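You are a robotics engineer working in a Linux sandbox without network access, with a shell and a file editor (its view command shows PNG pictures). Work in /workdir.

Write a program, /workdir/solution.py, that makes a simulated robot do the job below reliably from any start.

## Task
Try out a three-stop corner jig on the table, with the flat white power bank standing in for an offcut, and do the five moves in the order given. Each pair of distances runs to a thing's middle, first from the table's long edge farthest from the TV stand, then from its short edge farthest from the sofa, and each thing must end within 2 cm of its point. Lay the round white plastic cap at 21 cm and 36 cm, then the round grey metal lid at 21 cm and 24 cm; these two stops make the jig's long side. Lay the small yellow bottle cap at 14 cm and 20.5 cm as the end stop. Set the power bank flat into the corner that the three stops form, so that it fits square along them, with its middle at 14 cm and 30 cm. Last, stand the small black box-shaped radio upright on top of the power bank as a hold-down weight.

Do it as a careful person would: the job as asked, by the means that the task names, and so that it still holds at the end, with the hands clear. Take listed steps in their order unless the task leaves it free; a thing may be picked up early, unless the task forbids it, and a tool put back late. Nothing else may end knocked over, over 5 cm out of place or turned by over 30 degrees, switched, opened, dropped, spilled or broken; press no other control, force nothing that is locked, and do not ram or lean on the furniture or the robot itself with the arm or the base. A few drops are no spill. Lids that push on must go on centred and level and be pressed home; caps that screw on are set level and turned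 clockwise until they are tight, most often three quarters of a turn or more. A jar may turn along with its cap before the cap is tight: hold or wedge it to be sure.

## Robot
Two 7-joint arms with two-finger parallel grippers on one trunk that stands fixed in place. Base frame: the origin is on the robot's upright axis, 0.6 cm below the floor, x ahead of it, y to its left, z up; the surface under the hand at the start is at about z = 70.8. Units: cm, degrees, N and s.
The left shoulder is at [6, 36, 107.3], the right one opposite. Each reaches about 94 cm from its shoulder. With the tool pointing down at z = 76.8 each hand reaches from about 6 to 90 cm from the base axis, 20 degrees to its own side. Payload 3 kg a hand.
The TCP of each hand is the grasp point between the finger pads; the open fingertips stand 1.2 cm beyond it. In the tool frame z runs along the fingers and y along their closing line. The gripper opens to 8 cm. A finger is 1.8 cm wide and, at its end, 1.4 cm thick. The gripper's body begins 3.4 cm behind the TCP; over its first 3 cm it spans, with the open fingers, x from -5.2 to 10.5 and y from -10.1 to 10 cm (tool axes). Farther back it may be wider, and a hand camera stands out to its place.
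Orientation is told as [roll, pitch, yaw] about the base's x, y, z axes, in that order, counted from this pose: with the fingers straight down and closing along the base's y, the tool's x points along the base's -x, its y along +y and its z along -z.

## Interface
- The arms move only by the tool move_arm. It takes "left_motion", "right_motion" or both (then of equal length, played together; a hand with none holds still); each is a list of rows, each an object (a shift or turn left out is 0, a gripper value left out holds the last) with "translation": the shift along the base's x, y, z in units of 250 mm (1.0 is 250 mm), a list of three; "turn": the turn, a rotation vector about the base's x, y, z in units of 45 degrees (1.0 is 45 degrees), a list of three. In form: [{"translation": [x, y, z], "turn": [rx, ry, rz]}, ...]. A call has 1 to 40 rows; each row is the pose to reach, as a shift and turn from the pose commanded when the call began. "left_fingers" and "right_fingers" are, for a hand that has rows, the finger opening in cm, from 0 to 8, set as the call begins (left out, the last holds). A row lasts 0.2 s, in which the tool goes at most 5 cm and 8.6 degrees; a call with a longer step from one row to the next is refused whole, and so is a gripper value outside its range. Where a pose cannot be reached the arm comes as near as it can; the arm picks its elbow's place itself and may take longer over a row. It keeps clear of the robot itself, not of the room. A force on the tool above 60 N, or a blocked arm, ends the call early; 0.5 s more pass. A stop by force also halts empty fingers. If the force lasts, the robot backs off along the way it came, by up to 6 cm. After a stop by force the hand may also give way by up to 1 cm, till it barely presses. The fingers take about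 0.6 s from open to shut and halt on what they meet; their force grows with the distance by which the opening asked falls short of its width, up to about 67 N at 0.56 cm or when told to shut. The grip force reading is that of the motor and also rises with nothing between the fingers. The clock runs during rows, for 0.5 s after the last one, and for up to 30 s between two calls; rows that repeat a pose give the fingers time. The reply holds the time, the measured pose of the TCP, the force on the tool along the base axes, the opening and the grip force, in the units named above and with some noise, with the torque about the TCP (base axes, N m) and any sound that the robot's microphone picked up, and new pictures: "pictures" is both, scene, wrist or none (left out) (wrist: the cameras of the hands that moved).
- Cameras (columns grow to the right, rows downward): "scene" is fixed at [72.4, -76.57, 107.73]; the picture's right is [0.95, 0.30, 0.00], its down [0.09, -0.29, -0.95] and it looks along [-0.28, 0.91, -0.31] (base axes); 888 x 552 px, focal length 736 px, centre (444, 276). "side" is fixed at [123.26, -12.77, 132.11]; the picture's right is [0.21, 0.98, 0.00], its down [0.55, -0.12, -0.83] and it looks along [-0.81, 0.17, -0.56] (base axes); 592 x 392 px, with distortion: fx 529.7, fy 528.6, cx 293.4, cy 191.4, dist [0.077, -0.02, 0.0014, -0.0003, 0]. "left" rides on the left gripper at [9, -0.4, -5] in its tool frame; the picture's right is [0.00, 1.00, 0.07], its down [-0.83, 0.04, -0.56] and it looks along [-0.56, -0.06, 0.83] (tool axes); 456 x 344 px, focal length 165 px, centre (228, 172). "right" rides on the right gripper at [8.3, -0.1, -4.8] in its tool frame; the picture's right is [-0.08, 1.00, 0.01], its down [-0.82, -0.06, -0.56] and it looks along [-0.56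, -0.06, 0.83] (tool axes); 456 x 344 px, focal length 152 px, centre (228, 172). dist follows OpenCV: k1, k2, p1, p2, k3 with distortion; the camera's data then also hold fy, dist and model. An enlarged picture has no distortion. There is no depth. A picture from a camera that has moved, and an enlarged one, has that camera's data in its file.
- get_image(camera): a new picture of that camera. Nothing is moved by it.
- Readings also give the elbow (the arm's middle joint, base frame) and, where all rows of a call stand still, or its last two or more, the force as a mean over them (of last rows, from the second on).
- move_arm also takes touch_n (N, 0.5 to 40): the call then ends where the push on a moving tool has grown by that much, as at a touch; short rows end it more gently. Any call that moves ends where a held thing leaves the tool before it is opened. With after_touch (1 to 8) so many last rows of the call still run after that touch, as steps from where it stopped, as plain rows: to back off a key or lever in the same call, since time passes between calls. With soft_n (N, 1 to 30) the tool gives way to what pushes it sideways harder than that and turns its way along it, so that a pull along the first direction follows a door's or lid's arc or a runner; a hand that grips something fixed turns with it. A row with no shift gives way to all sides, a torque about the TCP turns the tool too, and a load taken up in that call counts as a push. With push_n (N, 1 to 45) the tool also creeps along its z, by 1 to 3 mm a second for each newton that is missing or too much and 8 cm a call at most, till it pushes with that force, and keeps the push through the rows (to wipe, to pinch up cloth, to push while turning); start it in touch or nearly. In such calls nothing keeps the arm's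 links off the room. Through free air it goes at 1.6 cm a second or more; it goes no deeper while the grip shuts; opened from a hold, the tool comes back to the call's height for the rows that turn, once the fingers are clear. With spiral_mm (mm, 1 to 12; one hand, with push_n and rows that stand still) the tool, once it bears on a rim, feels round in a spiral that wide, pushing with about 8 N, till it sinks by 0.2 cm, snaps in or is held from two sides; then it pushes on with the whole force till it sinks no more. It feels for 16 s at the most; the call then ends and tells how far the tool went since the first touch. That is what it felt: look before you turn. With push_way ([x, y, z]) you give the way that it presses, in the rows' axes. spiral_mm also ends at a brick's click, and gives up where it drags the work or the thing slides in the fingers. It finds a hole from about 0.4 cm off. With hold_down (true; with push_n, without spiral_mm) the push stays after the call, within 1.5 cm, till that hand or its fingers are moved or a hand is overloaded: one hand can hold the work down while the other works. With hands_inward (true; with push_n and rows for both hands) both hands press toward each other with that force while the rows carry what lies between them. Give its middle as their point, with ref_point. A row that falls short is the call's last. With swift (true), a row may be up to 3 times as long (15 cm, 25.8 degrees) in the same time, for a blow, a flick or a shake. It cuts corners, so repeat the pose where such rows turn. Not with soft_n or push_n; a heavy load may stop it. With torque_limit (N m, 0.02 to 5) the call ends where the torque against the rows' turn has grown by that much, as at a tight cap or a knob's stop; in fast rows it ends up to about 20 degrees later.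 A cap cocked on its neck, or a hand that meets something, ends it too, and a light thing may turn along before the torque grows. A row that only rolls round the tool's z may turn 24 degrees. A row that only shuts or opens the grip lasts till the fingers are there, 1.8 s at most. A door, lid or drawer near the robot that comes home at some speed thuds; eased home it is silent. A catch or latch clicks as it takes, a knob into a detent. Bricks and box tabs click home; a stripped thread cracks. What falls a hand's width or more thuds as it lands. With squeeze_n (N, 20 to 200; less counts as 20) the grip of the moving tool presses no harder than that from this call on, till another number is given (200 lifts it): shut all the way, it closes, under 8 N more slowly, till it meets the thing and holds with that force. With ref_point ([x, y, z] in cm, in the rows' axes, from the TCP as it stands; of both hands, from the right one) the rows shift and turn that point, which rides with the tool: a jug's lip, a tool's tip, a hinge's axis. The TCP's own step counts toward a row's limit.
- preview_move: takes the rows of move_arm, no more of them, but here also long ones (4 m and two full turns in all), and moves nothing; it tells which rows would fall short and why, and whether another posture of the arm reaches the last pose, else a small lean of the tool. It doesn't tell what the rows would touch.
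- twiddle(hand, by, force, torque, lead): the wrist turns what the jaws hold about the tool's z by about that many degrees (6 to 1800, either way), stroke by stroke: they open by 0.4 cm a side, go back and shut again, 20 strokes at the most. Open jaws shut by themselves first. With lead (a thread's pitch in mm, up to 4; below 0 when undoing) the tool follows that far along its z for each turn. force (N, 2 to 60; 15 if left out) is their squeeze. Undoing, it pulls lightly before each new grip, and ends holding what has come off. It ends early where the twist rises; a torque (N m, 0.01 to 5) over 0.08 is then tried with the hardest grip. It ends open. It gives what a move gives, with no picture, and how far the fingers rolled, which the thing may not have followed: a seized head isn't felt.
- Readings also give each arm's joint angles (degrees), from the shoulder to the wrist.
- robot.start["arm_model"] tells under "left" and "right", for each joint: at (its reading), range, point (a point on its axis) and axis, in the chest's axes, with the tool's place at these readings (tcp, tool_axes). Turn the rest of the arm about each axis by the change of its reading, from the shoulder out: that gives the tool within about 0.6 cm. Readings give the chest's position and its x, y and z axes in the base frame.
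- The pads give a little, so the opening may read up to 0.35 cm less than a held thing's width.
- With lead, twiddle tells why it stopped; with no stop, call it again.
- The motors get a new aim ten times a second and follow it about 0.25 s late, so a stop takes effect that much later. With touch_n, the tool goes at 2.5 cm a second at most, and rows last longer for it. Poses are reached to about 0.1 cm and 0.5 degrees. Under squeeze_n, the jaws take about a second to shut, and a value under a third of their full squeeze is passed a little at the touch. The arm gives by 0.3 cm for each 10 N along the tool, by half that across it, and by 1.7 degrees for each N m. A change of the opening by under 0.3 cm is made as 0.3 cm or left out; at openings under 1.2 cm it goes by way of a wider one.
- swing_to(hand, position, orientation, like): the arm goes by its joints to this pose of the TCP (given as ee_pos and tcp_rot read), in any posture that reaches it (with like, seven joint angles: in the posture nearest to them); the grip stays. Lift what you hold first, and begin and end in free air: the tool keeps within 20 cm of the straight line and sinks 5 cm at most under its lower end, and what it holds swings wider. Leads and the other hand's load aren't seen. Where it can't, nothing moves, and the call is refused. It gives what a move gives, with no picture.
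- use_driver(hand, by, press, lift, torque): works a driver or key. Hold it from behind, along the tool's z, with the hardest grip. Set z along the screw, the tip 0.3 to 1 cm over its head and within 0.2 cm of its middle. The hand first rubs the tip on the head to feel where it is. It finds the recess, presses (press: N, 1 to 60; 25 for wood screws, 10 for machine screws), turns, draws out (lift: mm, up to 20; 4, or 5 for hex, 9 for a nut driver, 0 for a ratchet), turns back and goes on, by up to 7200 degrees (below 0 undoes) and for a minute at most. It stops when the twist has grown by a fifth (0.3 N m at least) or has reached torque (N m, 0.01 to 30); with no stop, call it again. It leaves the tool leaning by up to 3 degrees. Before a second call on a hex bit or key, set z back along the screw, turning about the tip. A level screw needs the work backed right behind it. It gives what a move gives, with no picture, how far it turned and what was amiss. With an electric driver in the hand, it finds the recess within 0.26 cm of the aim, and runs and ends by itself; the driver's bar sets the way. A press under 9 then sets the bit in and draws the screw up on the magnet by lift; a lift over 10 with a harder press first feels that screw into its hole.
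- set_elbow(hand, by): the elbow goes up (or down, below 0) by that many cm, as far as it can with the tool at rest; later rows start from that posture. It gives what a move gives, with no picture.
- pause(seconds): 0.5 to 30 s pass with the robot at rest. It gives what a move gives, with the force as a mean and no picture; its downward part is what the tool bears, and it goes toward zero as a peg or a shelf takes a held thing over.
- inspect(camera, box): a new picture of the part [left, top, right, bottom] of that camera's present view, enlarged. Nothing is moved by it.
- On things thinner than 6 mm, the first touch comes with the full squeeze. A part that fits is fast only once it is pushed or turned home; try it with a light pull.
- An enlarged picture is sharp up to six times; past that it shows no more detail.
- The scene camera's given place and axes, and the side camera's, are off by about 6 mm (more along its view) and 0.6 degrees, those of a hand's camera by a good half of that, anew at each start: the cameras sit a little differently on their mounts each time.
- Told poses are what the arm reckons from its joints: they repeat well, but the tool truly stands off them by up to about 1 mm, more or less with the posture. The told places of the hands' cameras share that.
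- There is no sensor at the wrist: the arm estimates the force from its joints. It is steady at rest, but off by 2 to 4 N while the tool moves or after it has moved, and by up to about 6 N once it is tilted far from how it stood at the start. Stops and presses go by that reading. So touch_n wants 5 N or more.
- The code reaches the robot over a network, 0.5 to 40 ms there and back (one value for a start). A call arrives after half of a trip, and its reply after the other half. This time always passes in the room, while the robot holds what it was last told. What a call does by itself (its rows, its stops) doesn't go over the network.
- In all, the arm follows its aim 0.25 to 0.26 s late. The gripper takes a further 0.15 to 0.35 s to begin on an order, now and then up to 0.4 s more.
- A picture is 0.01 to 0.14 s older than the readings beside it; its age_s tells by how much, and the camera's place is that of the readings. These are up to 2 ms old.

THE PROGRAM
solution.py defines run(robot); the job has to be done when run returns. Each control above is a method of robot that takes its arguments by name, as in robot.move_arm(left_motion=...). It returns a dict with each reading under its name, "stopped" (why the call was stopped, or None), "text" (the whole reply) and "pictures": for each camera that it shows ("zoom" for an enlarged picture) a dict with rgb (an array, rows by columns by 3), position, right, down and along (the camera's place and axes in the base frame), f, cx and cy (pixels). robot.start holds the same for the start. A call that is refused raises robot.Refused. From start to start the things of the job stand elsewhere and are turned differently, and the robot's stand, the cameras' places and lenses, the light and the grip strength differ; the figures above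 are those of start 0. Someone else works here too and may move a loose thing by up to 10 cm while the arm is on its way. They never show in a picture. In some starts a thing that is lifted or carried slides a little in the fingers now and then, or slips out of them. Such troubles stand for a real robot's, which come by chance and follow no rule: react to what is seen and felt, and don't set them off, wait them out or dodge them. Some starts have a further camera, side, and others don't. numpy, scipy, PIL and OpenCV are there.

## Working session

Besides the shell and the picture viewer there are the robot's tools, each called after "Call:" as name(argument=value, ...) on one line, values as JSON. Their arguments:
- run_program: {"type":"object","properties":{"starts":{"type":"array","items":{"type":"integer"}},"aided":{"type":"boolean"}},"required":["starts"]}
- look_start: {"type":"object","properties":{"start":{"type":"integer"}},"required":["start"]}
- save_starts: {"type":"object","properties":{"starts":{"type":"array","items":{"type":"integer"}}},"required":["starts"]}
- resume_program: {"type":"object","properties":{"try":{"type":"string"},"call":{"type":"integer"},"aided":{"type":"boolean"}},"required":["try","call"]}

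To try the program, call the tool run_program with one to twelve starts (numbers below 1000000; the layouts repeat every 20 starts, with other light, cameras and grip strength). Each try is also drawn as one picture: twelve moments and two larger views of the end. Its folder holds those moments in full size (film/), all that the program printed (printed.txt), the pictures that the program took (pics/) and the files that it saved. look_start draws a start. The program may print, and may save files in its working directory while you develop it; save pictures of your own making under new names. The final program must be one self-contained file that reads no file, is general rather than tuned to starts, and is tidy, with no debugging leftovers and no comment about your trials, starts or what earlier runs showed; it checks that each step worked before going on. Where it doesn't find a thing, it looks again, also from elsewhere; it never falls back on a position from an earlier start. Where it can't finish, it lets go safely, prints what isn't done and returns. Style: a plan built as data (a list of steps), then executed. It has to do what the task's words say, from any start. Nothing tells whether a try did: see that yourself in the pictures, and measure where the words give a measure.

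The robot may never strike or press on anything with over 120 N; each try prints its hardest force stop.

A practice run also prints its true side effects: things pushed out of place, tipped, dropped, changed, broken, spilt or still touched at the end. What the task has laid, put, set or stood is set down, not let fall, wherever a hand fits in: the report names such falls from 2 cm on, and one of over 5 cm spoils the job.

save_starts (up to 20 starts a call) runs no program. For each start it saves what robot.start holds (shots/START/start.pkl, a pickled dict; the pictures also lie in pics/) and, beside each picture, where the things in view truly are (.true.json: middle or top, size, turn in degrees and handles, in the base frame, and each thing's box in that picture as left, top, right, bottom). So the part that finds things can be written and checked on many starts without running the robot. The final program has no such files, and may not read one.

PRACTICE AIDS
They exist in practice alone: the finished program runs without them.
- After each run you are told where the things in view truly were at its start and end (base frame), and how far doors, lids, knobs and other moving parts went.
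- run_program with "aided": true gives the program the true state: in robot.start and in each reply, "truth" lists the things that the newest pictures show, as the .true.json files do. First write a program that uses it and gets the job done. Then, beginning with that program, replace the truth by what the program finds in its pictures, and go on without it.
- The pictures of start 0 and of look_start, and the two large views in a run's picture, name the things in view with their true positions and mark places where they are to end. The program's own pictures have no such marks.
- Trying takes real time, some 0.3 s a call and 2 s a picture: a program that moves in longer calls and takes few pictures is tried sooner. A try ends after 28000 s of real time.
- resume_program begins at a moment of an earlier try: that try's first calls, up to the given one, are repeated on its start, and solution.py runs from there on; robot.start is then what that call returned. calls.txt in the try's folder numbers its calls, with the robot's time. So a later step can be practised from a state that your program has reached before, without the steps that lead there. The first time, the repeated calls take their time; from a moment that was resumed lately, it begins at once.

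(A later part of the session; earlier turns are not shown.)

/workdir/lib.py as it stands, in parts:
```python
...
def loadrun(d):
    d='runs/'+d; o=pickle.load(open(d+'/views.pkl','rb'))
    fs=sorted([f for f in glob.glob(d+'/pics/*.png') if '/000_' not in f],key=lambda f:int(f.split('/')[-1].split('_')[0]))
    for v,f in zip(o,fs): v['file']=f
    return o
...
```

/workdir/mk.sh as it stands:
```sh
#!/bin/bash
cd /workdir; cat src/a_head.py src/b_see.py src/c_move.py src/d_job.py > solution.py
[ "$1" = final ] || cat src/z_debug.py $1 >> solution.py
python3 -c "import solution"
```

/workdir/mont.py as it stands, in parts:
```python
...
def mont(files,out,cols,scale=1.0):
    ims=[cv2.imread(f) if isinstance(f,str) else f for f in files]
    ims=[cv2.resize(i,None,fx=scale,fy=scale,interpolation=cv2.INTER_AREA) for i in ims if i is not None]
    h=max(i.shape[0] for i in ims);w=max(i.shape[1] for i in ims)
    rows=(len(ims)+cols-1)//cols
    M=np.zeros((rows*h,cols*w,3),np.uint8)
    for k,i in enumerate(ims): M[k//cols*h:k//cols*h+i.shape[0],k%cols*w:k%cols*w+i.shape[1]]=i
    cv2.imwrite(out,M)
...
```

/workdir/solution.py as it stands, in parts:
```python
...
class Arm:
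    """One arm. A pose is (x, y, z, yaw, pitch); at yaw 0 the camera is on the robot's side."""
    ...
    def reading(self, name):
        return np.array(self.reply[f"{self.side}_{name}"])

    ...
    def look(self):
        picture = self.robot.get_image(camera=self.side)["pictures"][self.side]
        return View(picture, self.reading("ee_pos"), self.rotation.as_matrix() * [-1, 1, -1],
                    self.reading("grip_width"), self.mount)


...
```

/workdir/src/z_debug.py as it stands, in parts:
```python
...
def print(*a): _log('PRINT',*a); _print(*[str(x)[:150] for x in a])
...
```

```bash
cd /workdir && ls runs; for s in 0 19; do echo == $s; grep -n -B8 -A3 "PRINT" runs/005_start$s/log.txt | cut -c1-260; done; for s in 0 3 4 10 19; do echo == $s; grep -E "route|>> carry" runs/005_start$s/log.txt | cut -c1-200; done
```

```text
002_start0
003_start0
003_start1
003_start2
003_start3
003_start4
003_start5
003_start6
003_start7
003_start8
003_start9
004_start0
004_start3
005_start0
005_start10
005_start19
005_start3
005_start4
== 0
117-144s #91   move right [51.92 -2.71 74.23 52.5   0.  ] {'step': 0.5, 'touch_n': 8} err [-0.02  0.01  0.02 -0.   -0.2 ] F [ 0.3  0.3 -0.5] w 8.0 0.1 
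118-147s #92   move right [51.92 -2.71 72.23 52.5   0.  ] {'step': 0.3, 'touch_n': 8} err [ 0.03  0.04 -0.01 -0.    0.1 ] F [ 0.  -0.4  0.9] w 8.0 0.0 
119-150s #93 grip (right 0) -> 6.04
120-150s #93 best_grasp (right <grey lid [ 61.44 -31.61] z70.83 y87.0>) -> ([ 61.44 -31.61  72.23  52.5    0.  ] 8.00)
121-150s #93 route 27 max lift 1.4 [[10, 52], [5, 42], [9, 32], [19, 26]]
122-155s #94    TRUE small tin lid [54.5, -26.5, 72.9] -50.0 1
123-157s #95    TRUE small tin lid [59.0, -30.0, 71.5] -50.0 0
124-157s #95   move right [ 61.44 -31.61  73.63  52.5    0.  ] {'step': 2, 'turn': 8} err [-0.03  0.07  0.09  0.1   0.  ] F [0.  0.5 0.5] w 5.74 0.1 stopped in row 7 (right hand): the held thing left the tool; the commanded pose is now the measured one
125:157s #95 PRINT grey lid: stopped in row 7 (right hand): the held thing left the tool; the commanded pose is now the measured one
126-157s #95 >> recover ()
127-158s #96   move right [ 61.41 -31.54  87.83  52.6    0.  ] {'step': 3} err [-0.03 -0.04 -0.03  0.   -0.1 ] F [ 0.1 -0.9  0. ] w 3.1 0.0 
128-161s #97 grip (right 8.00) -> 8.00
--
206-236s #139 best_grasp (left <power bank [67.6  19.11] z70.83 y87.5>) -> ([ 67.6   19.11  72.23 -92.48   0.  ] 8.00)
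207-238s #140   move right [ 33. -52. 102.  -0.   0.] {} err [ 0.05  0.01  0.02 -0.1  -0.2 ] F [ 0.2  0.  -0.3] w 5.18 0.1 
208-241s #141   move left [ 67.6   19.11  87.83 -92.48   0.  ] {'fingers': 8.0} err [ 0.03  0.   -0.07 -0.12 -0.1 ] F [-0.2  0.1  3. ] w 8.0 0.1 
209-241s #142 search (power bank (v45)) -> (<power bank [67.35 18.86] z70.83 y86.0> 0.74)
210-241s #142 refine () -> (<power bank [67.19 18.77] z70.83 y87.4> 0.89)
211-242s #143   move left [ 67.19  18.77  87.76 -92.6    0.  ] {} err [ 0.    0.02 -0.01 -0.   -0.1 ] F [ 0.7 -0.4  3. ] w 8.0 0.1 
212-249s #145   move left [ 67.19  18.77  74.43 -92.6    0.  ] {'step': 0.5, 'touch_n': 8} err [-0.01  0.06  0.03  0.1   0.3 ] F [ 0.2 -0.5  2.6] w 8.0 0.0 
213-250s #146   move left [ 67.19  18.77  72.23 -92.6    0.  ] {'step': 0.3, 'touch_n': 8} err [0.09 0.02 1.88 0.1  0.1 ] F [-0.2 -0.5  3.6] w 8.0 0.0 stopped in row 4 (left hand): the force on the tool changed by as much as was asked; the commanded pose now l
214:250s #146 PRINT power bank: the hand met something on its way down to the power bank
215-250s #146 >> recover ()
216-252s #147   move left [ 67.28  18.79  87.83 -92.5    0.  ] {'step': 3} err [-0.1   0.05 -0.05 -0.   -0.1 ] F [ 2.  -2.4  2.6] w 8.0 0.1 
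217-254s #148 grip (left 8.00) -> 8.00
--
254-286s #169   move left [ 67.21  18.79  87.81 -92.6    0.  ] {} err [-0.    0.04 -0.02 -0.1   0.1 ] F [ 1.5 -2.3  0.8] w 7.19 0.0 
255-293s #171   move left [ 67.21  18.79  74.43 -92.6    0.  ] {'step': 0.5, 'touch_n': 8} err [ 0.01  0.03  0.01 -0.1   0.1 ] F [ 0.6 -1.2  2.8] w 7.19 0.0 
256-295s #172   move left [ 67.21  18.79  72.23 -92.6    0.  ] {'step': 0.3, 'touch_n': 8} err [ 0.04 -0.01 -0.05  0.2   0.  ] F [ 0.1 -0.4  3.6] w 7.19 0.0 
257-298s #173 grip (left 0) -> 6.76
258-298s #173 best_grasp (left <power bank [52.98 16.9 ] z70.83 y87.0>) -> ([ 52.98  16.9   72.23 -93.01   0.  ] 8.00)
259-298s #173 route 11 max lift 1.4 [[24, 75], [13, 73]]
260-301s #174    TRUE power bank [54.7, 17.1, 71.6] -4.0 0
261-301s #174   move left [ 52.98  16.9   73.63 -93.01   0.  ] {'step': 2, 'turn': 8} err [-0.04 -0.02  0.02  0.11 -0.2 ] F [ 1.5 -1.8  2. ] w 4.99 0.0 stopped in row 12 (left hand): the held thing left the tool; the commanded pose is now the measured one
262:301s #174 PRINT power bank: stopped in row 12 (left hand): the held thing left the tool; the commanded pose is now the measured one
263-301s #174 >> recover ()
264-303s #175   move left [ 52.94  16.88  87.83 -92.9    0.  ] {'step': 3} err [-0.08  0.04 -0.01  0.   -0.2 ] F [ 1.4 -3.1  0.9] w 0.0 0.0 
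265-305s #176 grip (left 8.00) -> 8.00
== 19
157-185s #112 best_grasp (right <power bank [52.53  5.12] z70.81 y63.3>) -> ([52.53  5.12 72.21 63.33  0.  ] 8.00)
158-188s #113   move right [52.53  5.12 87.81 63.33  0.  ] {'fingers': 8.0} err [ 0.01  0.04 -0.02  0.17 -0.1 ] F [-1.5 -2.6 -0.9] w 7.96 0.1 
159-188s #114 search (power bank (v36)) -> (<power bank [52.53  5.12] z70.81 y62.0> 0.67)
160-188s #114 refine () -> (<power bank [52.41  5.  ] z70.81 y63.6> 0.86)
161-189s #115   move right [52.41  5.   87.79 63.59  0.  ] {} err [ 0.04 -0.04  0.05 -0.09  0.3 ] F [-2.1 -2.3 -0.3] w 7.96 0.1 
162-194s #116    TRUE power bank [52.6, 12.2, 71.6] -27.0 0
163-196s #117   move right [52.41  5.   74.41 63.59  0.  ] {'step': 0.5, 'touch_n': 8} err [ 0.02  0.01  0.01 -0.09  0.  ] F [-3.4 -1.3 -0.1] w 7.96 0.1 
164-198s #118   move right [52.41  5.   72.21 63.59  0.  ] {'step': 0.3, 'touch_n': 8} err [ 0.04  0.1   1.39  0.01 -0.2 ] F [-1.2 -1.   0.3] w 7.96 0.1 stopped in row 6 (right hand): the force on the tool changed by as much as was asked; the commanded pose no
165:198s #118 PRINT power bank: the hand met something on its way down to the power bank
166-198s #118 >> recover ()
167-199s #119   move right [52.45  5.1  87.81 63.6   0.  ] {'step': 3} err [-0.04 -0.04  0.   -0.1   0.2 ] F [-1.1  0.   0.4] w 7.96 0.1 
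168-201s #120 grip (right 8.00) -> 7.96
== 0
100s #73 >> carry ( right <white cap [ 62.08 -19.63] z70.83 y87.0>)
126s #81 route 11 max lift 1.4 [[24, 50], [22, 39]]
135s #86 >> carry ( right <grey lid [ 61.44 -31.61] z70.83 y87.0>)
150s #93 route 27 max lift 1.4 [[10, 52], [5, 42], [9, 32], [19, 26]]
180s #114 >> carry ( right <grey lid [ 61.44 -31.61] z70.83 y87.0>)
203s #122 route 3 max lift 1.4 [[19, 26]]
210s #127 >> carry ( right <yellow cap [ 54.27 -34.74] z70.83 y87.0>)
225s #134 route 17 max lift 1.4 [[15, 44], [13, 32], [14, 20]]
236s #139 >> carry ( left <power bank [52.98 16.9 ] z70.83 y87.0>)
277s #166 >> carry ( left <power bank [52.98 16.9 ] z70.83 y87.0>)
298s #173 route 11 max lift 1.4 [[24, 75], [13, 73]]
327s #194 >> carry ( right <power bank [ 54.77 -25.25] z70.83 y87.0>)
351s #202 route 31 max lift 1.4 [[12, 72], [9, 61], [9, 49], [9, 37]]
368s #211 >> carry ( left <radio [53.09 18.9 ] z70.83 y87.0>)
384s #218 route 24 max lift 1.4 [[11, 97], [10, 89], [10, 81]]
396s #224 >> carry ( right <radio [ 54.77 -25.26] z72.43 y86.6>)
416s #231 route 31 max lift 2.5 [[10, 74], [11, 62], [12, 51], [13, 39]]
== 3
102s #74 >> carry ( right <white cap [ 53.91 -11.74] z69.83 y91.5>)
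128s #82 route 11 max lift 1.4 [[23, 49], [21, 39]]
138s #87 >> carry ( right <grey lid [ 54.22 -23.74] z69.83 y91.5>)
153s #94 route 27 max lift 1.4 [[10, 52], [5, 42], [9, 32], [19, 26]]
166s #100 >> carry ( right <yellow cap [ 47.31 -27.42] z69.83 y91.5>)
180s #107 route 19 max lift 1.4 [[15, 42], [9, 33], [13, 23]]
191s #112 >> carry ( left <power bank [ 47.07 -17.92] z69.83 y91.5>)
208s #120 route 40 max lift 8.5 [[16, 84], [22, 74], [25, 63], [24, 51], [18, 41]]
231s #130 >> carry ( right <radio [ 47.16 -17.86] z71.43 y-88.5>)
250s #137 route 23 max lift 2.5 [[14, 62], [13, 51], [13, 39]]
== 4
101s #74 >> carry ( right <white cap [ 54.45 -23.36] z69.83 y84.5>)
125s #82 route 12 max lift 2.2 [[25, 50], [22, 40]]
134s #87 >> carry ( right <grey lid [ 53.3  -35.31] z69.83 y84.5>)
148s #94 route 29 max lift 1.4 [[12, 50], [5, 45], [6, 34], [16, 27]]
162s #100 >> carry ( right <yellow cap [ 46.   -38.13] z69.83 y84.5>)
176s #107 route 19 max lift 1.4 [[15, 43], [9, 33], [13, 23]]
187s #112 >> carry ( left <power bank [ 46.91 -28.67] z69.83 y84.5>)
204s #120 route 47 max lift 8.5 [[24, 81], [12, 81], [5, 75], [5, 63], [5, 52], [9, 40]]
228s #130 >> carry ( right <radio [ 46.9  -28.61] z71.43 y84.4>)
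247s #137 route 26 max lift 2.5 [[16, 65], [13, 54], [13, 43], [14, 31]]
== 10
100s #74 >> carry ( right <white cap [58.18 -9.74] z69.36 y96.8>)
126s #82 route 11 max lift 1.4 [[25, 49], [22, 39]]
134s #87 >> carry ( right <grey lid [ 59.6  -21.65] z69.36 y96.8>)
149s #94 route 27 max lift 1.4 [[10, 53], [5, 42], [9, 32], [19, 26]]
162s #100 >> carry ( right <yellow cap [ 53.06 -25.96] z69.36 y96.8>)
176s #107 route 16 max lift 1.4 [[13, 42], [14, 30]]
186s #112 >> carry ( left <power bank [ 51.94 -16.52] z69.36 y96.8>)
205s #120 route 34 max lift 1.4 [[19, 74], [12, 65], [9, 54], [9, 42], [11, 32]]
223s #129 >> carry ( left <radio [ 51.97 -16.46] z70.96 y-83.9>)
238s #135 route 43 max lift 2.5 [[5, 90], [7, 78], [9, 67], [9, 55], [11, 44], [13, 33]]
== 19
100s #74 >> carry ( right <white cap [ 52.23 -26.92] z70.81 y83.6>)
124s #82 route 10 max lift 1.4 [[24, 48], [21, 37]]
133s #87 >> carry ( right <grey lid [ 50.89 -38.84] z70.81 y83.6>)
148s #94 route 24 max lift 2.4 [[12, 52], [9, 41], [14, 31]]
160s #100 >> carry ( right <yellow cap [ 43.54 -41.54] z70.81 y83.6>)
175s #107 route 17 max lift 1.4 [[14, 43], [13, 31], [14, 21]]
185s #112 >> carry ( right <power bank [ 44.6 -32.1] z70.81 y83.6>)
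220s #137 >> carry ( right <power bank [ 44.6 -32.1] z70.81 y83.6>)
244s #145 route 32 max lift 3.9 [[17, 75], [21, 64], [21, 52], [17, 41]]
264s #154 >> carry ( right <radio [ 44.64 -32.18] z72.41 y83.3>)
277s #160 route 25 max lift 2.5 [[4, 62], [9, 52], [10, 40], [14, 30]]
```

```bash
cd /workdir && cat lib.py ed.py mont.py; ls runs/005_start19 runs/005_start19/film
```

```text
import pickle,sys,time,glob
exec(open('src/a_head.py').read()+open('src/b_see.py').read())
from mont import mont
np.set_printoptions(precision=2,suppress=True,linewidth=200)
N={'white':WHITE_CAP,'small tin lid':GREY_LID,'yellow':YELLOW_CAP,'power bank':POWER_BANK,'small radio':RADIO}
def err(t,T,n):
    return np.r_[t.xy-T[n]['centre'][:2], [] if t.shape.is_round else wrapped(t.yaw-T[n]['yaw']-(90 if n=='power bank' else 0),180)]
def true(T,n): return Thing(N[n],np.array(T[n]['centre'][:2]),T[n]['foot_top_z'][0],T[n]['yaw']+(90 if n=='power bank' else 0))
def load(s,run='003'):
    o=pickle.load(open(f'runs/{run}_start{s}/out.pkl','rb')); T=o[-1]['truth']
    M={h:np.zeros(6) for h in('left','right')}
    for v in o: v['v']=View(v['pic'],np.array(v['pos']),Rotation.from_euler('xyz',v['rot'],degrees=True).as_matrix()*[-1,1,-1],v['width'],M[v['hand']])
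    return o,T,M
def loadrun(d):
    d='runs/'+d; o=pickle.load(open(d+'/views.pkl','rb'))
    fs=sorted([f for f in glob.glob(d+'/pics/*.png') if '/000_' not in f],key=lambda f:int(f.split('/')[-1].split('_')[0]))
    for v,f in zip(o,fs): v['file']=f
    return o
def mkview(v):
    v['pic']['rgb']=cv2.imread(v['file'])[...,::-1]
    return View(v['pic'],np.array(v['pos']),Rotation.from_euler('xyz',v['rot'],degrees=True).as_matrix()*[-1,1,-1],v['width'],v['mount'])
def draw(view,things,k=1):
    im=cv2.resize(view.rgb[...,::-1].astype(np.uint8),None,fx=k,fy=k)
    for t,c in zip(things,[(0,0,255),(0,255,0),(255,0,0)]*3):
        for q in resampled(view.silhouette(t)[0],50)[0]: cv2.circle(im,tuple(np.rint((q+.5)*k-.5).astype(int)),1,c,-1)
    return im
def ed(f,*pairs):
    s=open('src/'+f).read()
    for a,b in zip(pairs[::2],pairs[1::2]):
        assert s.count(a)==1,(s.count(a),a)
        s=s.replace(a,b)
    open('src/'+f,'w').write(s)
import cv2,numpy as np,sys
def mont(files,out,cols,scale=1.0):
    ims=[cv2.imread(f) if isinstance(f,str) else f for f in files]
    ims=[cv2.resize(i,None,fx=scale,fy=scale,interpolation=cv2.INTER_AREA) for i in ims if i is not None]
    h=max(i.shape[0] for i in ims);w=max(i.shape[1] for i in ims)
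    rows=(len(ims)+cols-1)//cols
    M=np.zeros((rows*h,cols*w,3),np.uint8)
    for k,i in enumerate(ims): M[k//cols*h:k//cols*h+i.shape[0],k%cols*w:k%cols*w+i.shape[1]]=i
    cv2.imwrite(out,M)
if __name__=='__main__': mont(sys.argv[4:],sys.argv[1],int(sys.argv[2]),float(sys.argv[3]))
runs/005_start19:
calls.txt
film
film.png
log.txt
pics
printed.txt
solution.py
views.pkl

runs/005_start19/film:
00_0s.png
01_18s.png
02_42s.png
03_59s.png
04_79s.png
05_98s.png
06_131s.png
07_162s.png
08_194s.png
09_232s.png
10_282s.png
11_316s.png
```

```bash
cd /workdir && cp -r src src_v1 && cat > extra.py <<'EOF'

_mv2=Arm.move
def _m2(self,*p,**k):
    if k.get('touch_n')==8 and k.get('step')==0.3:
        self.look(); _V[-1]['tag']='close'
    if k.get('touch_n')==6 and self.reading('gripper_force')>5:
        self.look(); _V[-1]['tag']='held'
    return _mv2(self,*p,**k)
Arm.move=_m2
EOF
./mk.sh extra.py && tail -12 solution.py
```

```text
    open('log.txt','w').write('\n'.join(_LOG)+'\n')
    for v in _V: v['pic']={k:x for k,x in v['pic'].items() if k!='rgb'}
    _pk.dump(_V,open('views.pkl','wb'))

_mv2=Arm.move
def _m2(self,*p,**k):
    if k.get('touch_n')==8 and k.get('step')==0.3:
        self.look(); _V[-1]['tag']='close'
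    if k.get('touch_n')==6 and self.reading('gripper_force')>5:
        self.look(); _V[-1]['tag']='held'
    return _mv2(self,*p,**k)
Arm.move=_m2
```

Call:
run_program(starts=[21,22,25,26,27,11,12,13,14,15,16,18], aided=true)

```text
start 21: the program ran to its end; ended at 340 s after 199 calls; force stops 0; side effects: none; picture: runs/006_start21/film.png
truly, at the start (base frame, cm): lid middle [64.3, -3.1, 71.9], turned -75.0 degrees; table top [86.9, 6.3, 70.4], turned -95.0 degrees; small tin lid middle [51.7, -0.9, 71.1], turned -109.0 degrees; lid middle [53.3, -9.5, 71.1], turned -101.0 degrees; power bank middle [59.7, 24.0, 71.2], turned -19.0 degrees; small radio middle [45.3, 23.4, 75.9], turned -64.0 degrees; sponge middle [73.4, -16.4, 72.0]; dish cloth middle [82.1, -38.4, 70.5], its own corners [[64.9, -52.5, 70.5], [95.0, -55.4, 70.5], [98.5, -25.2, 70.5], [68.4, -22.3, 70.5]], 100% lying open; dimpled glass middle [81.6, -8.4, 74.7], turned -80.0 degrees; teaspoon middle [87.9, -22.3, 71.1], turned -6.0 degrees; dimpled glass middle [82.0, 2.4, 74.7], turned -105.0 degrees
truly, at the end (base frame, cm): lid middle [60.3, -17.5, 71.9], turned -75.0 degrees; table top [86.9, 6.3, 70.4], turned -95.0 degrees; small tin lid middle [59.2, -29.5, 71.1], turned -102.0 degrees; lid middle [52.1, -32.1, 71.1], turned -102.0 degrees; power bank middle [52.9, -22.6, 71.2], turned -5.0 degrees; small radio middle [52.9, -22.8, 77.5], turned -95.0 degrees
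power bank: stopped in row 11 (left hand): the held thing left the tool; the commanded pose is now the measured one

start 22: the program ran to its end; ended at 384 s after 229 calls; force stops 0; side effects: none; picture: runs/006_start22/film.png
truly, at the start (base frame, cm): lid middle [59.0, -6.7, 71.7], turned -45.0 degrees; table top [81.5, 7.3, 70.2], turned -89.0 degrees; small tin lid middle [47.6, -3.6, 70.9], turned -95.0 degrees; lid middle [52.0, -13.8, 71.0], turned -134.0 degrees; power bank middle [59.4, 6.8, 71.0], turned 12.0 degrees; small radio middle [55.7, 24.8, 75.7], turned 56.0 degrees; dimpled glass middle [74.8, 2.2, 74.5], turned -83.0 degrees; sponge middle [69.4, -17.9, 71.8]; dimpled glass middle [78.0, -9.1, 74.5], turned -72.0 degrees
truly, at the end (base frame, cm): lid middle [57.6, -19.3, 71.7], turned -90.0 degrees; table top [81.5, 7.3, 70.2], turned -89.0 degrees; small tin lid middle [58.0, -31.3, 70.9], turned -103.0 degrees; lid middle [51.1, -35.0, 71.0], turned -127.0 degrees; power bank middle [50.9, -25.6, 71.0], turned 2.0 degrees; small radio middle [51.0, -25.6, 77.3], turned -89.0 degrees
grey lid: stopped in row 10 (right hand): the held thing left the tool; the commanded pose is now the measured one
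power bank: stopped in row 10 (right hand): the held thing left the tool; the commanded pose is now the measured one

start 25: the program ran to its end; ended at 290 s after 172 calls; force stops 0; side effects: none; picture: runs/006_start25/film.png
truly, at the start (base frame, cm): lid middle [64.3, -4.0, 71.5], turned -148.0 degrees; table top [85.6, 9.3, 70.0], turned -91.0 degrees; small tin lid middle [49.6, -0.3, 70.7], turned -134.0 degrees; lid middle [55.7, -9.2, 70.7], turned -140.0 degrees; power bank middle [62.2, 15.0, 70.8], turned 1.0 degrees; small radio middle [52.0, 46.8, 75.5], turned 70.0 degrees; dimpled glass middle [76.2, 5.0, 74.2], turned -139.0 degrees; sponge middle [74.1, -13.9, 71.6]; tray middle [87.9, 25.1, 71.0], turned -91.0 degrees; dimpled glass middle [87.6, 5.0, 74.2], turned -123.0 degrees; dimpled glass middle [80.5, -4.6, 74.2], turned -77.0 degrees; dish cloth middle [84.1, -35.7, 70.1], its own corners [[68.0, -51.0, 70.1], [98.3, -51.6, 70.1], [99.5, -21.3, 70.1], [69.3, -20.6, 70.1]], 100% lying open; tray middle [88.2, 51.9, 71.0], turned -91.0 degrees
truly, at the end (base frame, cm): lid middle [60.9, -16.4, 71.5], turned -118.0 degrees; table top [85.6, 9.3, 70.0], turned -91.0 degrees; small tin lid middle [60.5, -28.5, 70.7], turned -134.0 degrees; lid middle [53.6, -31.7, 70.7], turned -163.0 degrees; power bank middle [53.8, -22.2, 70.8], turned -1.0 degrees; small radio middle [53.9, -22.1, 77.1], turned -91.0 degrees

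start 26: the program ran to its end; ended at 805 s after 479 calls; force stops 0; side effects: none; picture: runs/006_start26/film.png
truly, at the start (base frame, cm): lid middle [56.5, -2.3, 71.4], turned -67.0 degrees; table top [79.5, 11.0, 69.9], turned -90.0 degrees; small tin lid middle [43.8, 1.6, 70.6], turned -44.0 degrees; lid middle [47.8, -9.5, 70.6], turned -49.0 degrees; power bank middle [37.3, 28.7, 70.7], turned 1.0 degrees; small radio middle [49.3, 40.9, 75.4], turned 24.0 degrees; dimpled glass middle [74.0, 7.4, 74.1], turned -102.0 degrees; sponge middle [68.7, -13.5, 71.5]; dish cloth middle [78.6, -34.0, 69.9], its own corners [[62.7, -49.5, 70.0], [93.0, -49.7, 70.0], [93.8, -19.3, 70.0], [63.6, -19.1, 70.0]], 100% lying open; dimpled glass middle [70.4, -3.5, 74.1], turned -38.0 degrees; tray middle [81.6, 26.9, 70.9], turned -90.0 degrees; teaspoon middle [83.0, -17.3, 70.6], turned -1.0 degrees
truly, at the end (base frame, cm): lid middle [54.9, -14.9, 71.4], turned -97.0 degrees; table top [79.5, 11.0, 69.9], turned -90.0 degrees; small tin lid middle [55.7, -27.0, 70.6], turned -38.0 degrees; lid middle [48.5, -50.0, 70.6], turned -26.0 degrees; power bank middle [49.1, -40.9, 70.7], turned 1.0 degrees; small radio middle [49.1, -41.5, 77.0], turned -89.0 degrees
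grey lid: stopped in row 7 (right hand): the held thing left the tool; the commanded pose is now the measured one
radio: the load doesn't come to rest at the height it should
yellow cap: stopped in row 5 (right hand): the held thing left the tool; the commanded pose is now the measured one
yellow cap: stopped in row 15 (right hand): the held thing left the tool; the commanded pose is now the measured one
radio: the load doesn't come to rest at the height it should
radio: the load doesn't come to rest at the height it should
Not done: placing the yellow cap, the power bank

start 27: the program ran to its end; ended at 281 s after 172 calls; force stops 0; side effects: none; picture: runs/006_start27/film.png
truly, at the start (base frame, cm): lid middle [56.8, -6.9, 71.3], turned -34.0 degrees; table top [79.7, 6.7, 69.8], turned -91.0 degrees; small tin lid middle [44.2, -4.2, 70.5], turned -62.0 degrees; lid middle [49.6, -12.5, 70.6], turned -41.0 degrees; power bank middle [45.3, 8.3, 70.6], turned -4.0 degrees; small radio middle [53.4, 34.3, 75.3], turned -51.0 degrees; dimpled glass middle [69.8, 3.1, 74.1], turned -135.0 degrees; tray middle [82.0, 22.5, 70.9], turned -91.0 degrees; sponge middle [68.7, -17.8, 71.5]; dimpled glass middle [72.0, -7.9, 74.1], turned -55.0 degrees; dimpled glass middle [85.7, 2.1, 74.1], turned -151.0 degrees; dish cloth middle [78.4, -38.3, 69.9], its own corners [[62.4, -53.7, 69.9], [92.7, -54.2, 70.0], [93.8, -23.8, 69.9], [63.5, -23.3, 69.9]], 100% lying open; dimpled glass middle [86.1, -7.9, 74.1], turned -76.0 degrees
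truly, at the end (base frame, cm): lid middle [55.0, -19.1, 71.3], turned 4.0 degrees; table top [79.7, 6.7, 69.8], turned -91.0 degrees; small tin lid middle [54.8, -31.4, 70.5], turned -62.0 degrees; lid middle [48.0, -34.4, 70.6], turned -71.0 degrees; power bank middle [48.0, -25.1, 70.6], turned 0.0 degrees; small radio middle [48.1, -25.2, 76.9], turned -90.0 degrees

start 11: the program ran to its end; ended at 387 s after 231 calls; force stops 0; side effects: none; picture: runs/006_start11/film.png
truly, at the start (base frame, cm): lid middle [62.9, 3.2, 71.4], turned -138.0 degrees; table top [84.7, 16.9, 69.9], turned -86.0 degrees; small tin lid middle [51.5, 3.1, 70.6], turned -70.0 degrees; lid middle [56.2, -5.3, 70.7], turned -136.0 degrees; power bank middle [58.8, 24.8, 70.7], turned 12.0 degrees; small radio middle [45.4, 43.7, 75.4], turned 99.0 degrees; dimpled glass middle [76.0, 10.9, 74.2], turned -114.0 degrees; sponge middle [75.6, -8.3, 71.6]; tray middle [85.8, 32.8, 71.0], turned -87.0 degrees; dimpled glass middle [79.8, 0.8, 74.2], turned -83.0 degrees; dimpled glass middle [91.0, 12.7, 74.2], turned -146.0 degrees; dish cloth middle [86.8, -28.0, 70.0], its own corners [[72.0, -44.6, 70.0], [102.2, -42.8, 70.0], [101.0, -12.5, 70.0], [70.8, -14.2, 70.0]], 100% lying open; dimpled glass middle [90.7, 1.2, 74.2], turned -76.0 degrees
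truly, at the end (base frame, cm): lid middle [62.0, -10.6, 71.4], turned -93.0 degrees; table top [84.7, 16.9, 69.9], turned -86.0 degrees; small tin lid middle [63.0, -23.1, 70.6], turned -70.0 degrees; lid middle [56.2, -26.4, 70.7], turned -136.0 degrees; power bank middle [55.4, -17.2, 70.7], turned 4.0 degrees; small radio middle [55.5, -17.2, 77.0], turned 93.0 degrees
power bank: stopped in row 13 (left hand): the held thing left the tool; the commanded pose is now the measured one
power bank: stopped in row 4 (right hand): the held thing left the tool; the commanded pose is now the measured one

start 12: the program ran to its end; ended at 285 s after 171 calls; force stops 0; side effects: none; picture: runs/006_start12/film.png
truly, at the start (base frame, cm): lid middle [58.9, -3.2, 72.3], turned -130.0 degrees; table top [81.3, 11.4, 70.8], turned -87.0 degrees; small tin lid middle [47.8, -1.8, 71.5], turned -92.0 degrees; lid middle [50.3, -10.6, 71.5], turned -105.0 degrees; power bank middle [45.0, 11.0, 71.6], turned 19.0 degrees; small radio middle [55.3, 33.4, 76.3], turned -107.0 degrees; sponge middle [71.6, -13.6, 72.4]; dimpled glass middle [77.0, 7.0, 75.0], turned -97.0 degrees; dimpled glass middle [75.8, -3.4, 75.0], turned -55.0 degrees; dish cloth middle [82.5, -33.5, 70.8], its own corners [[67.4, -49.8, 70.9], [97.7, -48.6, 70.9], [97.0, -18.2, 70.9], [66.8, -19.4, 70.9]], 100% lying open; tray middle [82.6, 27.4, 71.8], turned -88.0 degrees; dimpled glass middle [87.5, 7.2, 75.0], turned -147.0 degrees; teaspoon middle [86.1, -16.7, 71.5], turned 2.0 degrees
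truly, at the end (base frame, cm): lid middle [57.9, -15.7, 72.3], turned -152.0 degrees; table top [81.3, 11.4, 70.8], turned -87.0 degrees; small tin lid middle [58.5, -28.0, 71.5], turned -92.0 degrees; lid middle [52.0, -31.5, 71.5], turned -105.0 degrees; power bank middle [51.4, -22.0, 71.6], turned 3.0 degrees; small radio middle [51.6, -21.9, 77.9], turned -87.0 degrees

start 13: the program ran to its end; ended at 290 s after 170 calls; force stops 0; side effects: none; picture: runs/006_start13/film.png
truly, at the start (base frame, cm): lid middle [64.0, -0.5, 72.3], turned -108.0 degrees; table top [86.4, 13.4, 70.8], turned -86.0 degrees; small tin lid middle [51.0, -0.3, 71.5], turned -67.0 degrees; lid middle [55.7, -8.3, 71.5], turned -41.0 degrees; power bank middle [45.9, 29.6, 71.6], turned 6.0 degrees; small radio middle [62.8, 34.1, 76.3], turned -97.0 degrees; dimpled glass middle [80.5, 8.2, 75.0], turned -95.0 degrees; tray middle [87.4, 29.4, 71.8], turned -87.0 degrees; dimpled glass middle [83.3, -1.8, 75.0], turned -71.0 degrees; sponge middle [75.3, -7.8, 72.4]; dimpled glass middle [92.6, 9.3, 75.0], turned -146.0 degrees; dish cloth middle [88.3, -31.5, 70.8], its own corners [[73.5, -48.0, 70.8], [103.7, -46.3, 70.9], [102.6, -15.9, 70.8], [72.4, -17.6, 70.8]], 100% lying open
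truly, at the end (base frame, cm): lid middle [63.8, -14.2, 72.3], turned -108.0 degrees; table top [86.4, 13.4, 70.8], turned -86.0 degrees; small tin lid middle [64.8, -26.7, 71.5], turned -66.0 degrees; lid middle [57.8, -29.9, 71.5], turned -41.0 degrees; power bank middle [57.0, -20.4, 71.6], turned 3.0 degrees; small radio middle [57.1, -20.4, 77.9], turned -87.0 degrees

start 14: the program ran to its end; ended at 334 s after 199 calls; force stops 0; side effects: none; picture: runs/006_start14/film.png
truly, at the start (base frame, cm): lid middle [61.6, -0.5, 70.9], turned -42.0 degrees; table top [85.5, 11.1, 69.4], turned -92.0 degrees; small tin lid middle [49.9, 3.0, 70.1], turned -104.0 degrees; lid middle [54.6, -6.3, 70.1], turned -92.0 degrees; power bank middle [63.7, 39.0, 70.2], turned -4.0 degrees; small radio middle [48.1, 16.7, 74.9], turned 8.0 degrees; sponge middle [72.6, -11.5, 71.0]; dimpled glass middle [78.3, -3.4, 73.7], turned -83.0 degrees; dish cloth middle [82.9, -33.8, 69.5], its own corners [[66.5, -48.7, 69.5], [96.7, -50.1, 69.5], [98.7, -19.7, 69.5], [68.5, -18.3, 69.5]], 100% lying open; dimpled glass middle [80.2, 7.7, 73.7], turned -97.0 degrees; tray middle [88.2, 26.9, 70.4], turned -93.0 degrees; teaspoon middle [88.0, -17.3, 70.1], turned -3.0 degrees; dimpled glass middle [88.9, -4.2, 73.7], turned -95.0 degrees
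truly, at the end (base frame, cm): lid middle [60.2, -13.9, 70.9], turned -20.0 degrees; table top [85.5, 11.1, 69.4], turned -92.0 degrees; small tin lid middle [59.6, -26.2, 70.1], turned -104.0 degrees; lid middle [52.7, -29.0, 70.1], turned -114.0 degrees; power bank middle [53.0, -19.6, 70.2], turned -2.0 degrees; small radio middle [53.1, -19.8, 76.5], turned 89.0 degrees
power bank: stopped in row 8 (left hand): the held thing left the tool; the commanded pose is now the measured one

start 15: the program ran to its end; ended at 309 s after 185 calls; force stops 0; side effects: none; picture: runs/006_start15/film.png
truly, at the start (base frame, cm): lid middle [62.3, -9.9, 71.2], turned -90.0 degrees; table top [85.5, 0.1, 69.7], turned -95.0 degrees; small tin lid middle [48.9, -7.3, 70.4], turned -106.0 degrees; lid middle [51.5, -16.9, 70.5], turned -44.0 degrees; power bank middle [56.6, 9.8, 70.5], turned -9.0 degrees; small radio middle [48.0, 31.9, 75.2], turned 40.0 degrees; dimpled glass middle [77.7, -3.8, 74.0], turned -113.0 degrees; sponge middle [72.2, -21.6, 71.3]
truly, at the end (base frame, cm): lid middle [59.0, -23.6, 71.2], turned -91.0 degrees; table top [85.5, 0.1, 69.7], turned -95.0 degrees; small tin lid middle [57.9, -35.8, 70.4], turned -106.0 degrees; lid middle [50.9, -38.4, 70.5], turned -44.0 degrees; power bank middle [51.5, -29.2, 70.5], turned -5.0 degrees; small radio middle [51.5, -29.3, 76.8], turned -95.0 degrees

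start 16: the program ran to its end; ended at 281 s after 169 calls; force stops 0; side effects: none; picture: runs/006_start16/film.png
truly, at the start (base frame, cm): lid middle [59.6, -9.1, 72.4], turned -149.0 degrees; table top [84.1, 0.4, 70.9], turned -97.0 degrees; small tin lid middle [48.5, -6.8, 71.6], turned -57.0 degrees; lid middle [51.7, -15.4, 71.7], turned -69.0 degrees; power bank middle [52.9, 21.4, 71.7], turned -10.0 degrees; small radio middle [45.2, 8.5, 76.4], turned -101.0 degrees; sponge middle [69.9, -22.5, 72.6]; dimpled glass middle [77.7, -2.6, 75.2], turned -89.0 degrees; dish cloth middle [78.0, -44.1, 71.0], its own corners [[60.5, -57.7, 71.0], [90.5, -61.5, 71.0], [94.9, -31.4, 71.0], [64.8, -27.7, 71.0]], 100% lying open; dimpled glass middle [76.2, -13.5, 75.2], turned -87.0 degrees; tray middle [88.0, 15.9, 72.0], turned -97.0 degrees; teaspoon middle [84.3, -28.1, 71.6], turned -8.0 degrees; dimpled glass middle [89.5, -4.8, 75.2], turned -157.0 degrees; dimpled glass middle [88.9, -14.8, 75.2], turned -82.0 degrees
truly, at the end (base frame, cm): lid middle [56.8, -22.5, 72.4], turned 167.0 degrees; table top [84.1, 0.4, 70.9], turned -97.0 degrees; small tin lid middle [55.3, -34.7, 71.6], turned -57.0 degrees; lid middle [48.2, -37.0, 71.7], turned -100.0 degrees; power bank middle [49.2, -27.7, 71.7], turned -6.0 degrees; small radio middle [49.3, -27.7, 78.0], turned -97.0 degrees

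start 18: the program ran to its end; ended at 282 s after 171 calls; force stops 0; side effects: none; picture: runs/006_start18/film.png
truly, at the start (base frame, cm): lid middle [55.3, 3.4, 71.2], turned -144.0 degrees; table top [77.1, 16.9, 69.7], turned -85.0 degrees; small tin lid middle [43.5, 2.2, 70.4], turned -29.0 degrees; lid middle [48.0, -6.2, 70.5], turned -122.0 degrees; power bank middle [48.5, 14.8, 70.5], turned 11.0 degrees; small radio middle [41.2, 51.3, 75.2], turned -121.0 degrees; sponge middle [68.5, -8.4, 71.3]; dimpled glass middle [71.8, 12.1, 74.0], turned -89.0 degrees; dish cloth middle [80.1, -27.9, 69.8], its own corners [[65.6, -44.8, 69.8], [95.8, -42.4, 69.8], [94.0, -12.1, 69.8], [63.8, -14.4, 69.8]], 100% lying open; dimpled glass middle [70.7, 1.6, 74.0], turned -79.0 degrees; teaspoon middle [83.0, -11.0, 70.4], turned 4.0 degrees; dimpled glass middle [83.2, 0.9, 74.0], turned -52.0 degrees; tray middle [77.9, 32.9, 70.8], turned -85.0 degrees; dimpled glass middle [83.5, 12.9, 74.0], turned -145.0 degrees; dimpled glass middle [93.5, -3.8, 74.0], turned -120.0 degrees
truly, at the end (base frame, cm): lid middle [55.0, -11.0, 71.2], turned -143.0 degrees; table top [77.1, 16.9, 69.7], turned -85.0 degrees; small tin lid middle [56.1, -23.0, 70.4], turned -29.0 degrees; lid middle [49.5, -27.0, 70.5], turned -122.0 degrees; power bank middle [48.7, -17.7, 70.5], turned 5.0 degrees; small radio middle [48.7, -17.6, 76.8], turned 95.0 degrees
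```

```bash
cd /workdir && n=$(grep -n "execute ( radio" runs/006_start26/log.txt | head -1 | cut -d: -f1); tail -n +$n runs/006_start26/log.txt | grep -E "TRUE|route|PRINT|carry|grip|touch_n': 6|step': 2" | cut -c1-220 | head -70
```

```text
269s #166 >> carry ( left <radio [ 48.06 -20.95] z71.53 y-90.1>)
286s #174 grip (left 0) -> 5.00
286s #174 route 47 max lift 2.5 [[15, 92], [12, 81], [9, 70], [9, 59], [10, 48], [12, 38]]
291s #175    TRUE small radio [43.2, 15.2, 75.4] -10.0 0
296s #176    TRUE small tin lid [55.5, -27.0, 70.6] -38.0 0
296s #176    TRUE yellow [48.6, -34.9, 70.6] -49.0 0
296s #176    TRUE power bank [48.6, -25.8, 70.7] 7.0 0
296s #176    TRUE small radio [46.6, -13.4, 75.4] -67.0 0
298s #177    TRUE yellow [49.4, -42.4, 70.6] -34.0 0
298s #177    TRUE power bank [49.0, -33.3, 70.7] 7.0 0
298s #177    TRUE small radio [48.1, -21.3, 75.4] -85.0 0
298s #177   move left [ 48.06 -20.95  81.03 -90.07   0.  ] {'step': 2, 'turn': 8} err [-0.03  0.    0.14 -0.23 -0.2 ] F [1.3 1.3 4.8] w 5.13 30.3 
299s #179   move left [ 48.06 -20.95  79.33 -90.07   0.  ] {'step': 0.25, 'touch_n': 6} err [-0.03 -0.05  1.82 -0.33 -0.2 ] F [-0.6  1.  -1.8] w 5.13 29.7 stopped in row 3 (left hand): the force on the tool changed by as
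300s #181   move left [ 48.06 -20.95  79.33 -90.07   0.  ] {'step': 0.25, 'touch_n': 6} err [-0.01  0.03  1.82 -0.23 -0.2 ] F [-0.2  0.3 -3. ] w 5.13 29.9 stopped in row 3 (left hand): the force on the tool changed by as
300s #181 PRINT radio: the load doesn't come to rest at the height it should
302s #183   move left [ 48.05 -20.92  71.13 -90.3    0.  ] {'step': 0.25, 'touch_n': 6} err [ 0.04 -0.05 10.02 -0.   -0.2 ] F [ 0.1  0.3 -3.2] w 5.13 30.2 stopped in row 3 (left hand): the force on the tool changed by as
304s #184 grip (left 6.33) -> 6.33
306s #186 grip (left 8.00) -> 8.00
332s #204 >> carry ( right <radio [ 49.14 -33.26] z71.53 y-83.2>)
353s #212 grip (right 0) -> 5.01
353s #212 route 9 max lift 2.5 [[14, 29], [15, 18]]
356s #213    TRUE small radio [49.2, -33.2, 78.0] -83.0 0
356s #213   move right [ 49.14 -33.26  81.03  96.84   0.  ] {'step': 2, 'turn': 8} err [ 0.1  -0.08  0.04 -0.04  0.1 ] F [ 0.2 -1.2 -4.1] w 5.01 30.1 
358s #215    TRUE small radio [49.1, -33.1, 77.0] -83.0 0
358s #215   move right [ 49.14 -33.26  79.33  96.84   0.  ] {'step': 0.25, 'touch_n': 6} err [ 0.   -0.01  0.79 -0.04  0.1 ] F [ 0.  -1.  -3.6] w 5.01 29.7 stopped in row 6 (right hand): the force on the tool changed by 
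360s #216 grip (right 6.21) -> 6.21
382s #235 >> carry ( right <radio [47.96  7.15] z69.93 y90.1>)
404s #243 grip (right 0) -> 5.00
404s #243 route 29 max lift 1.4 [[15, 18], [13, 29], [13, 41], [14, 52]]
409s #244    TRUE small radio [47.2, -4.5, 78.4] -88.0 0
411s #245    TRUE small radio [48.0, 7.2, 78.4] -90.0 0
411s #245   move right [47.96  7.15 81.53 90.11  0.  ] {'step': 2, 'turn': 8} err [ 0.06  0.05  0.01 -0.11 -0.1 ] F [ 1.1 -3.3 -3.6] w 5.0 29.9 
415s #247    TRUE small radio [48.0, 7.1, 75.4] -90.0 0
415s #247   move right [47.96  7.15 77.73 90.11  0.  ] {'step': 0.25, 'touch_n': 6} err [ 0.03  0.04  0.78 -0.01  0.  ] F [ 0.6 -1.3 -2.2] w 5.0 30.5 stopped in row 14 (right hand): the force on the tool changed by as mu
417s #248 grip (right 6.20) -> 6.20
418s #250 >> carry ( right <power bank [41.93 25.14] z69.93 y90.1>)
434s #258 grip (right 0) -> 6.78
434s #258 route 54 max lift 7.1 [[15, 18], [21, 28], [25, 38], [25, 50], [25, 62], [25, 74], [15, 76]]
436s #259    TRUE power bank [50.1, -33.2, 70.7] 10.0 0
436s #259   move right [41.93 25.14 72.73 90.11  0.  ] {'step': 2, 'turn': 8} err [  9.3  -54.81   0.92   5.59   0.  ] F [ 1.7 -1.9 -0.8] w 0.0 14.8 stopped in row 5 (right hand): the held thing left the tool; the comman
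436s #259 PRINT yellow cap: stopped in row 5 (right hand): the held thing left the tool; the commanded pose is now the measured one
440s #261 grip (right 8.00) -> 7.99
460s #278 >> carry ( right <power bank [41.93 25.14] z69.93 y90.1>)
484s #287 grip (right 0) -> 6.78
484s #287 route 53 max lift 7.1 [[16, 18], [21, 28], [25, 39], [25, 51], [25, 63], [25, 75], [14, 76]]
489s #288    TRUE power bank [59.0, -8.6, 74.9] 4.0 0
492s #289    TRUE power bank [58.6, 10.3, 70.7] 0.0 0
492s #289   move right [41.93 25.14 72.73 90.11  0.  ] {'step': 2, 'turn': 8} err [ 17.07 -13.2    5.72   1.79   0.3 ] F [-0.8 -3.2 -0.7] w 1.79 0.0 stopped in row 15 (right hand): the held thing left the tool; the comma
492s #289 PRINT yellow cap: stopped in row 15 (right hand): the held thing left the tool; the commanded pose is now the measured one
496s #291 grip (right 8.00) -> 7.97
516s #308 >> carry ( right <yellow cap [ 48.04 -30.35] z69.93 y90.1>)
539s #317 grip (right 0) -> 4.00
539s #317 route 10 max lift 1.4 [[15, 8], [14, 19]]
542s #318    TRUE yellow [48.2, -30.3, 72.0] -34.0 1
542s #318   move right [ 48.04 -30.35  72.73   7.5    0.  ] {'step': 2, 'turn': 8} err [ 0.05 -0.02 -0.08 -0.1   0.  ] F [ 0.2 -2.8  0.5] w 4.0 17.4 
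544s #320    TRUE yellow [48.2, -30.4, 70.6] -34.0 0
544s #320   move right [ 48.04 -30.35  70.53   7.5    0.  ] {'step': 0.25, 'touch_n': 6} err [ 0.04 -0.09  0.79 -0.2   0.  ] F [ 0.4 -1.9  0. ] w 4.0 17.7 stopped in row 8 (right hand): the force on the tool changed by a
546s #321 grip (right 5.20) -> 5.20
548s #323 >> carry ( left <radio [41.92 29.14] z69.93 y90.1>)
564s #331 grip (left 0) -> 5.01
564s #331 route 17 max lift 1.4 [[14, 58], [11, 69], [8, 80]]
569s #332    TRUE small radio [42.0, 29.1, 76.8] -90.0 0
569s #332   move left [ 41.92  29.14  79.93 -89.89   0.  ] {'step': 2, 'turn': 8} err [ 0.03  0.06  0.   -0.31  0.  ] F [ 2.  -0.9 -3.7] w 5.0 29.4 
571s #334    TRUE small radio [42.0, 29.0, 75.4] -90.0 0
571s #334   move left [ 41.92  29.14  77.73 -89.89   0.  ] {'step': 0.25, 'touch_n': 6} err [ 0.   -0.02  0.81 -0.31  0.  ] F [ 0.4  0.1 -2.8] w 5.0 30.3 stopped in row 8 (left hand): the force on the tool changed by as 
573s #335 grip (left 6.20) -> 6.20
575s #337 >> carry ( right <power bank [ 48.02 -20.85] z69.93 y90.1>)
595s #346 grip (right 0) -> 6.78
595s #346 route 29 max lift 1.4 [[25, 61], [14, 55], [9, 46], [9, 34]]
600s #347    TRUE power bank [42.9, -10.5, 72.1] 0.0 0
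```

```bash
cd /workdir && cat > t1.py <<'EOF'
from lib import *
ims=[]
for d in ['006_start26','006_start25','006_start12']:
    o=loadrun(d)
    for v in o:
        if v['tag'] in('held',) and 4.8<v['width']<5.3 or (v['tag']=='close' and v['pos'][2]>80):
            im=cv2.imread(v['file']); T=v['truth']['small radio']
            cv2.putText(im,f"{d[-2:]} {v['tag']} {v['hand']} dz{v['pos'][2]-T['centre'][2]-5.5:.1f}",(5,20),0,0.6,(0,0,255),2); ims.append(im)
print(len(ims)); mont(ims[:6]+ims[-10:],'v/a.png',4,0.9)
EOF
python3 t1.py; n=$(grep -n "execute ( radio" runs/006_start26/log.txt | tail -1 | cut -d: -f1); tail -n +$n runs/006_start26/log.txt | grep -E "TRUE|route|PRINT|carry|grip|touch_n': 6|step': 2" | cut -c1-180 | head -40
```

```text
24
632s #374 >> carry ( left <radio [ 48.15 -20.76] z71.53 y-89.7>)
652s #381 grip (left 0) -> 5.00
652s #381 route 35 max lift 2.5 [[8, 80], [10, 68], [11, 56], [12, 45], [14, 33]]
657s #382    TRUE small radio [45.5, 3.0, 75.4] -90.0 0
661s #383    TRUE yellow [48.3, -40.1, 70.6] -26.0 0
661s #383    TRUE power bank [48.6, -31.1, 70.7] 1.0 0
661s #383    TRUE small radio [48.2, -19.1, 75.4] -89.0 0
661s #383   move left [ 48.15 -20.76  81.03 -89.67   0.  ] {'step': 2, 'turn': 8} err [ 0.02 -0.06  0.04 -0.03 -0.2 ] F [1.  0.7 1. ] w 4.98 29.9 
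662s #385   move left [ 48.15 -20.76  79.33 -89.67   0.  ] {'step': 0.25, 'touch_n': 6} err [-0.   -0.1   1.74 -0.03 -0.3 ] F [0.2 1.7 1. ] w 4.98 29.5 stopped in row 2 (left hand)
663s #387   move left [ 48.15 -20.76  79.33 -89.67   0.  ] {'step': 0.25, 'touch_n': 6} err [-0.   -0.06  1.74 -0.03 -0.3 ] F [-0.7  2.2  2.4] w 4.98 30.5 stopped in row 3 (left ha
663s #387 PRINT radio: the load doesn't come to rest at the height it should
664s #389   move left [ 48.15 -20.82  71.13 -89.7    0.  ] {'step': 0.25, 'touch_n': 6} err [ 0.02 -0.03  9.94  0.   -0.4 ] F [ 0.1  0.7 -0.2] w 4.98 30.0 stopped in row 3 (left ha
666s #390 grip (left 6.18) -> 6.18
669s #392 grip (left 8.00) -> 7.98
695s #410 >> carry ( right <radio [ 48.74 -31.1 ] z71.53 y-89.6>)
716s #418 grip (right 0) -> 5.01
716s #418 route 9 max lift 2.5 [[14, 32], [15, 20]]
719s #419    TRUE yellow [48.5, -49.9, 70.6] -26.0 0
719s #419    TRUE power bank [49.1, -40.9, 70.7] 1.0 0
719s #419    TRUE small radio [48.7, -29.0, 76.2] -89.0 10
719s #419   move right [ 48.74 -31.1   81.03  90.38   0.  ] {'step': 2, 'turn': 8} err [-0.   -0.04  0.07  0.32  0.1 ] F [ 0.2 -0.8  5.2] w 5.0 29.9 
720s #421   move right [ 48.74 -31.1   79.33  90.38   0.  ] {'step': 0.25, 'touch_n': 6} err [ 0.07 -0.04  1.75  0.32  0.  ] F [-0.1 -1.6  1.1] w 5.0 29.5 stopped in row 3 (right h
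722s #423   move right [ 48.74 -31.1   79.33  90.38   0.  ] {'step': 0.25, 'touch_n': 6} err [ 0.09 -0.01  1.75  0.12  0.  ] F [ 0.8 -1.3  0.8] w 5.0 29.8 stopped in row 2 (right h
722s #423 PRINT radio: the load doesn't come to rest at the height it should
723s #425   move right [ 48.83 -31.11  71.13  90.5    0.  ] {'step': 0.25, 'touch_n': 6} err [0.   0.   9.95 0.   0.  ] F [ 0.4 -1.3  0.6] w 5.0 29.8 stopped in row 2 (right hand):
724s #426 grip (right 6.20) -> 6.20
728s #428 grip (right 8.00) -> 8.00
748s #445 >> carry ( right <radio [ 49.17 -40.87] z71.53 y-89.6>)
770s #455 grip (right 0) -> 5.00
770s #455 route 10 max lift 2.5 [[15, 22], [15, 11]]
773s #456    TRUE small radio [49.1, -41.6, 78.7] -90.0 10
773s #456   move right [ 49.17 -40.87  81.03  90.41   0.  ] {'step': 2, 'turn': 8} err [-0.02 -0.06 -0.02 -0.31  0.2 ] F [ 0.5 -1.2 -3.5] w 5.0 29.9 
775s #458    TRUE small radio [49.1, -41.6, 77.8] -90.0 10
775s #458   move right [ 49.17 -40.87  79.33  90.41   0.  ] {'step': 0.25, 'touch_n': 6} err [-0.05 -0.06  0.78 -0.31  0.2 ] F [ 1.9 -1.9 -2.9] w 5.0 30.0 stopped in row 6 (right h
776s #459    TRUE small radio [49.1, -41.5, 77.0] -89.0 0
776s #459 grip (right 6.20) -> 6.20
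805s #479 PRINT Not done: placing the yellow cap, the power bank
```

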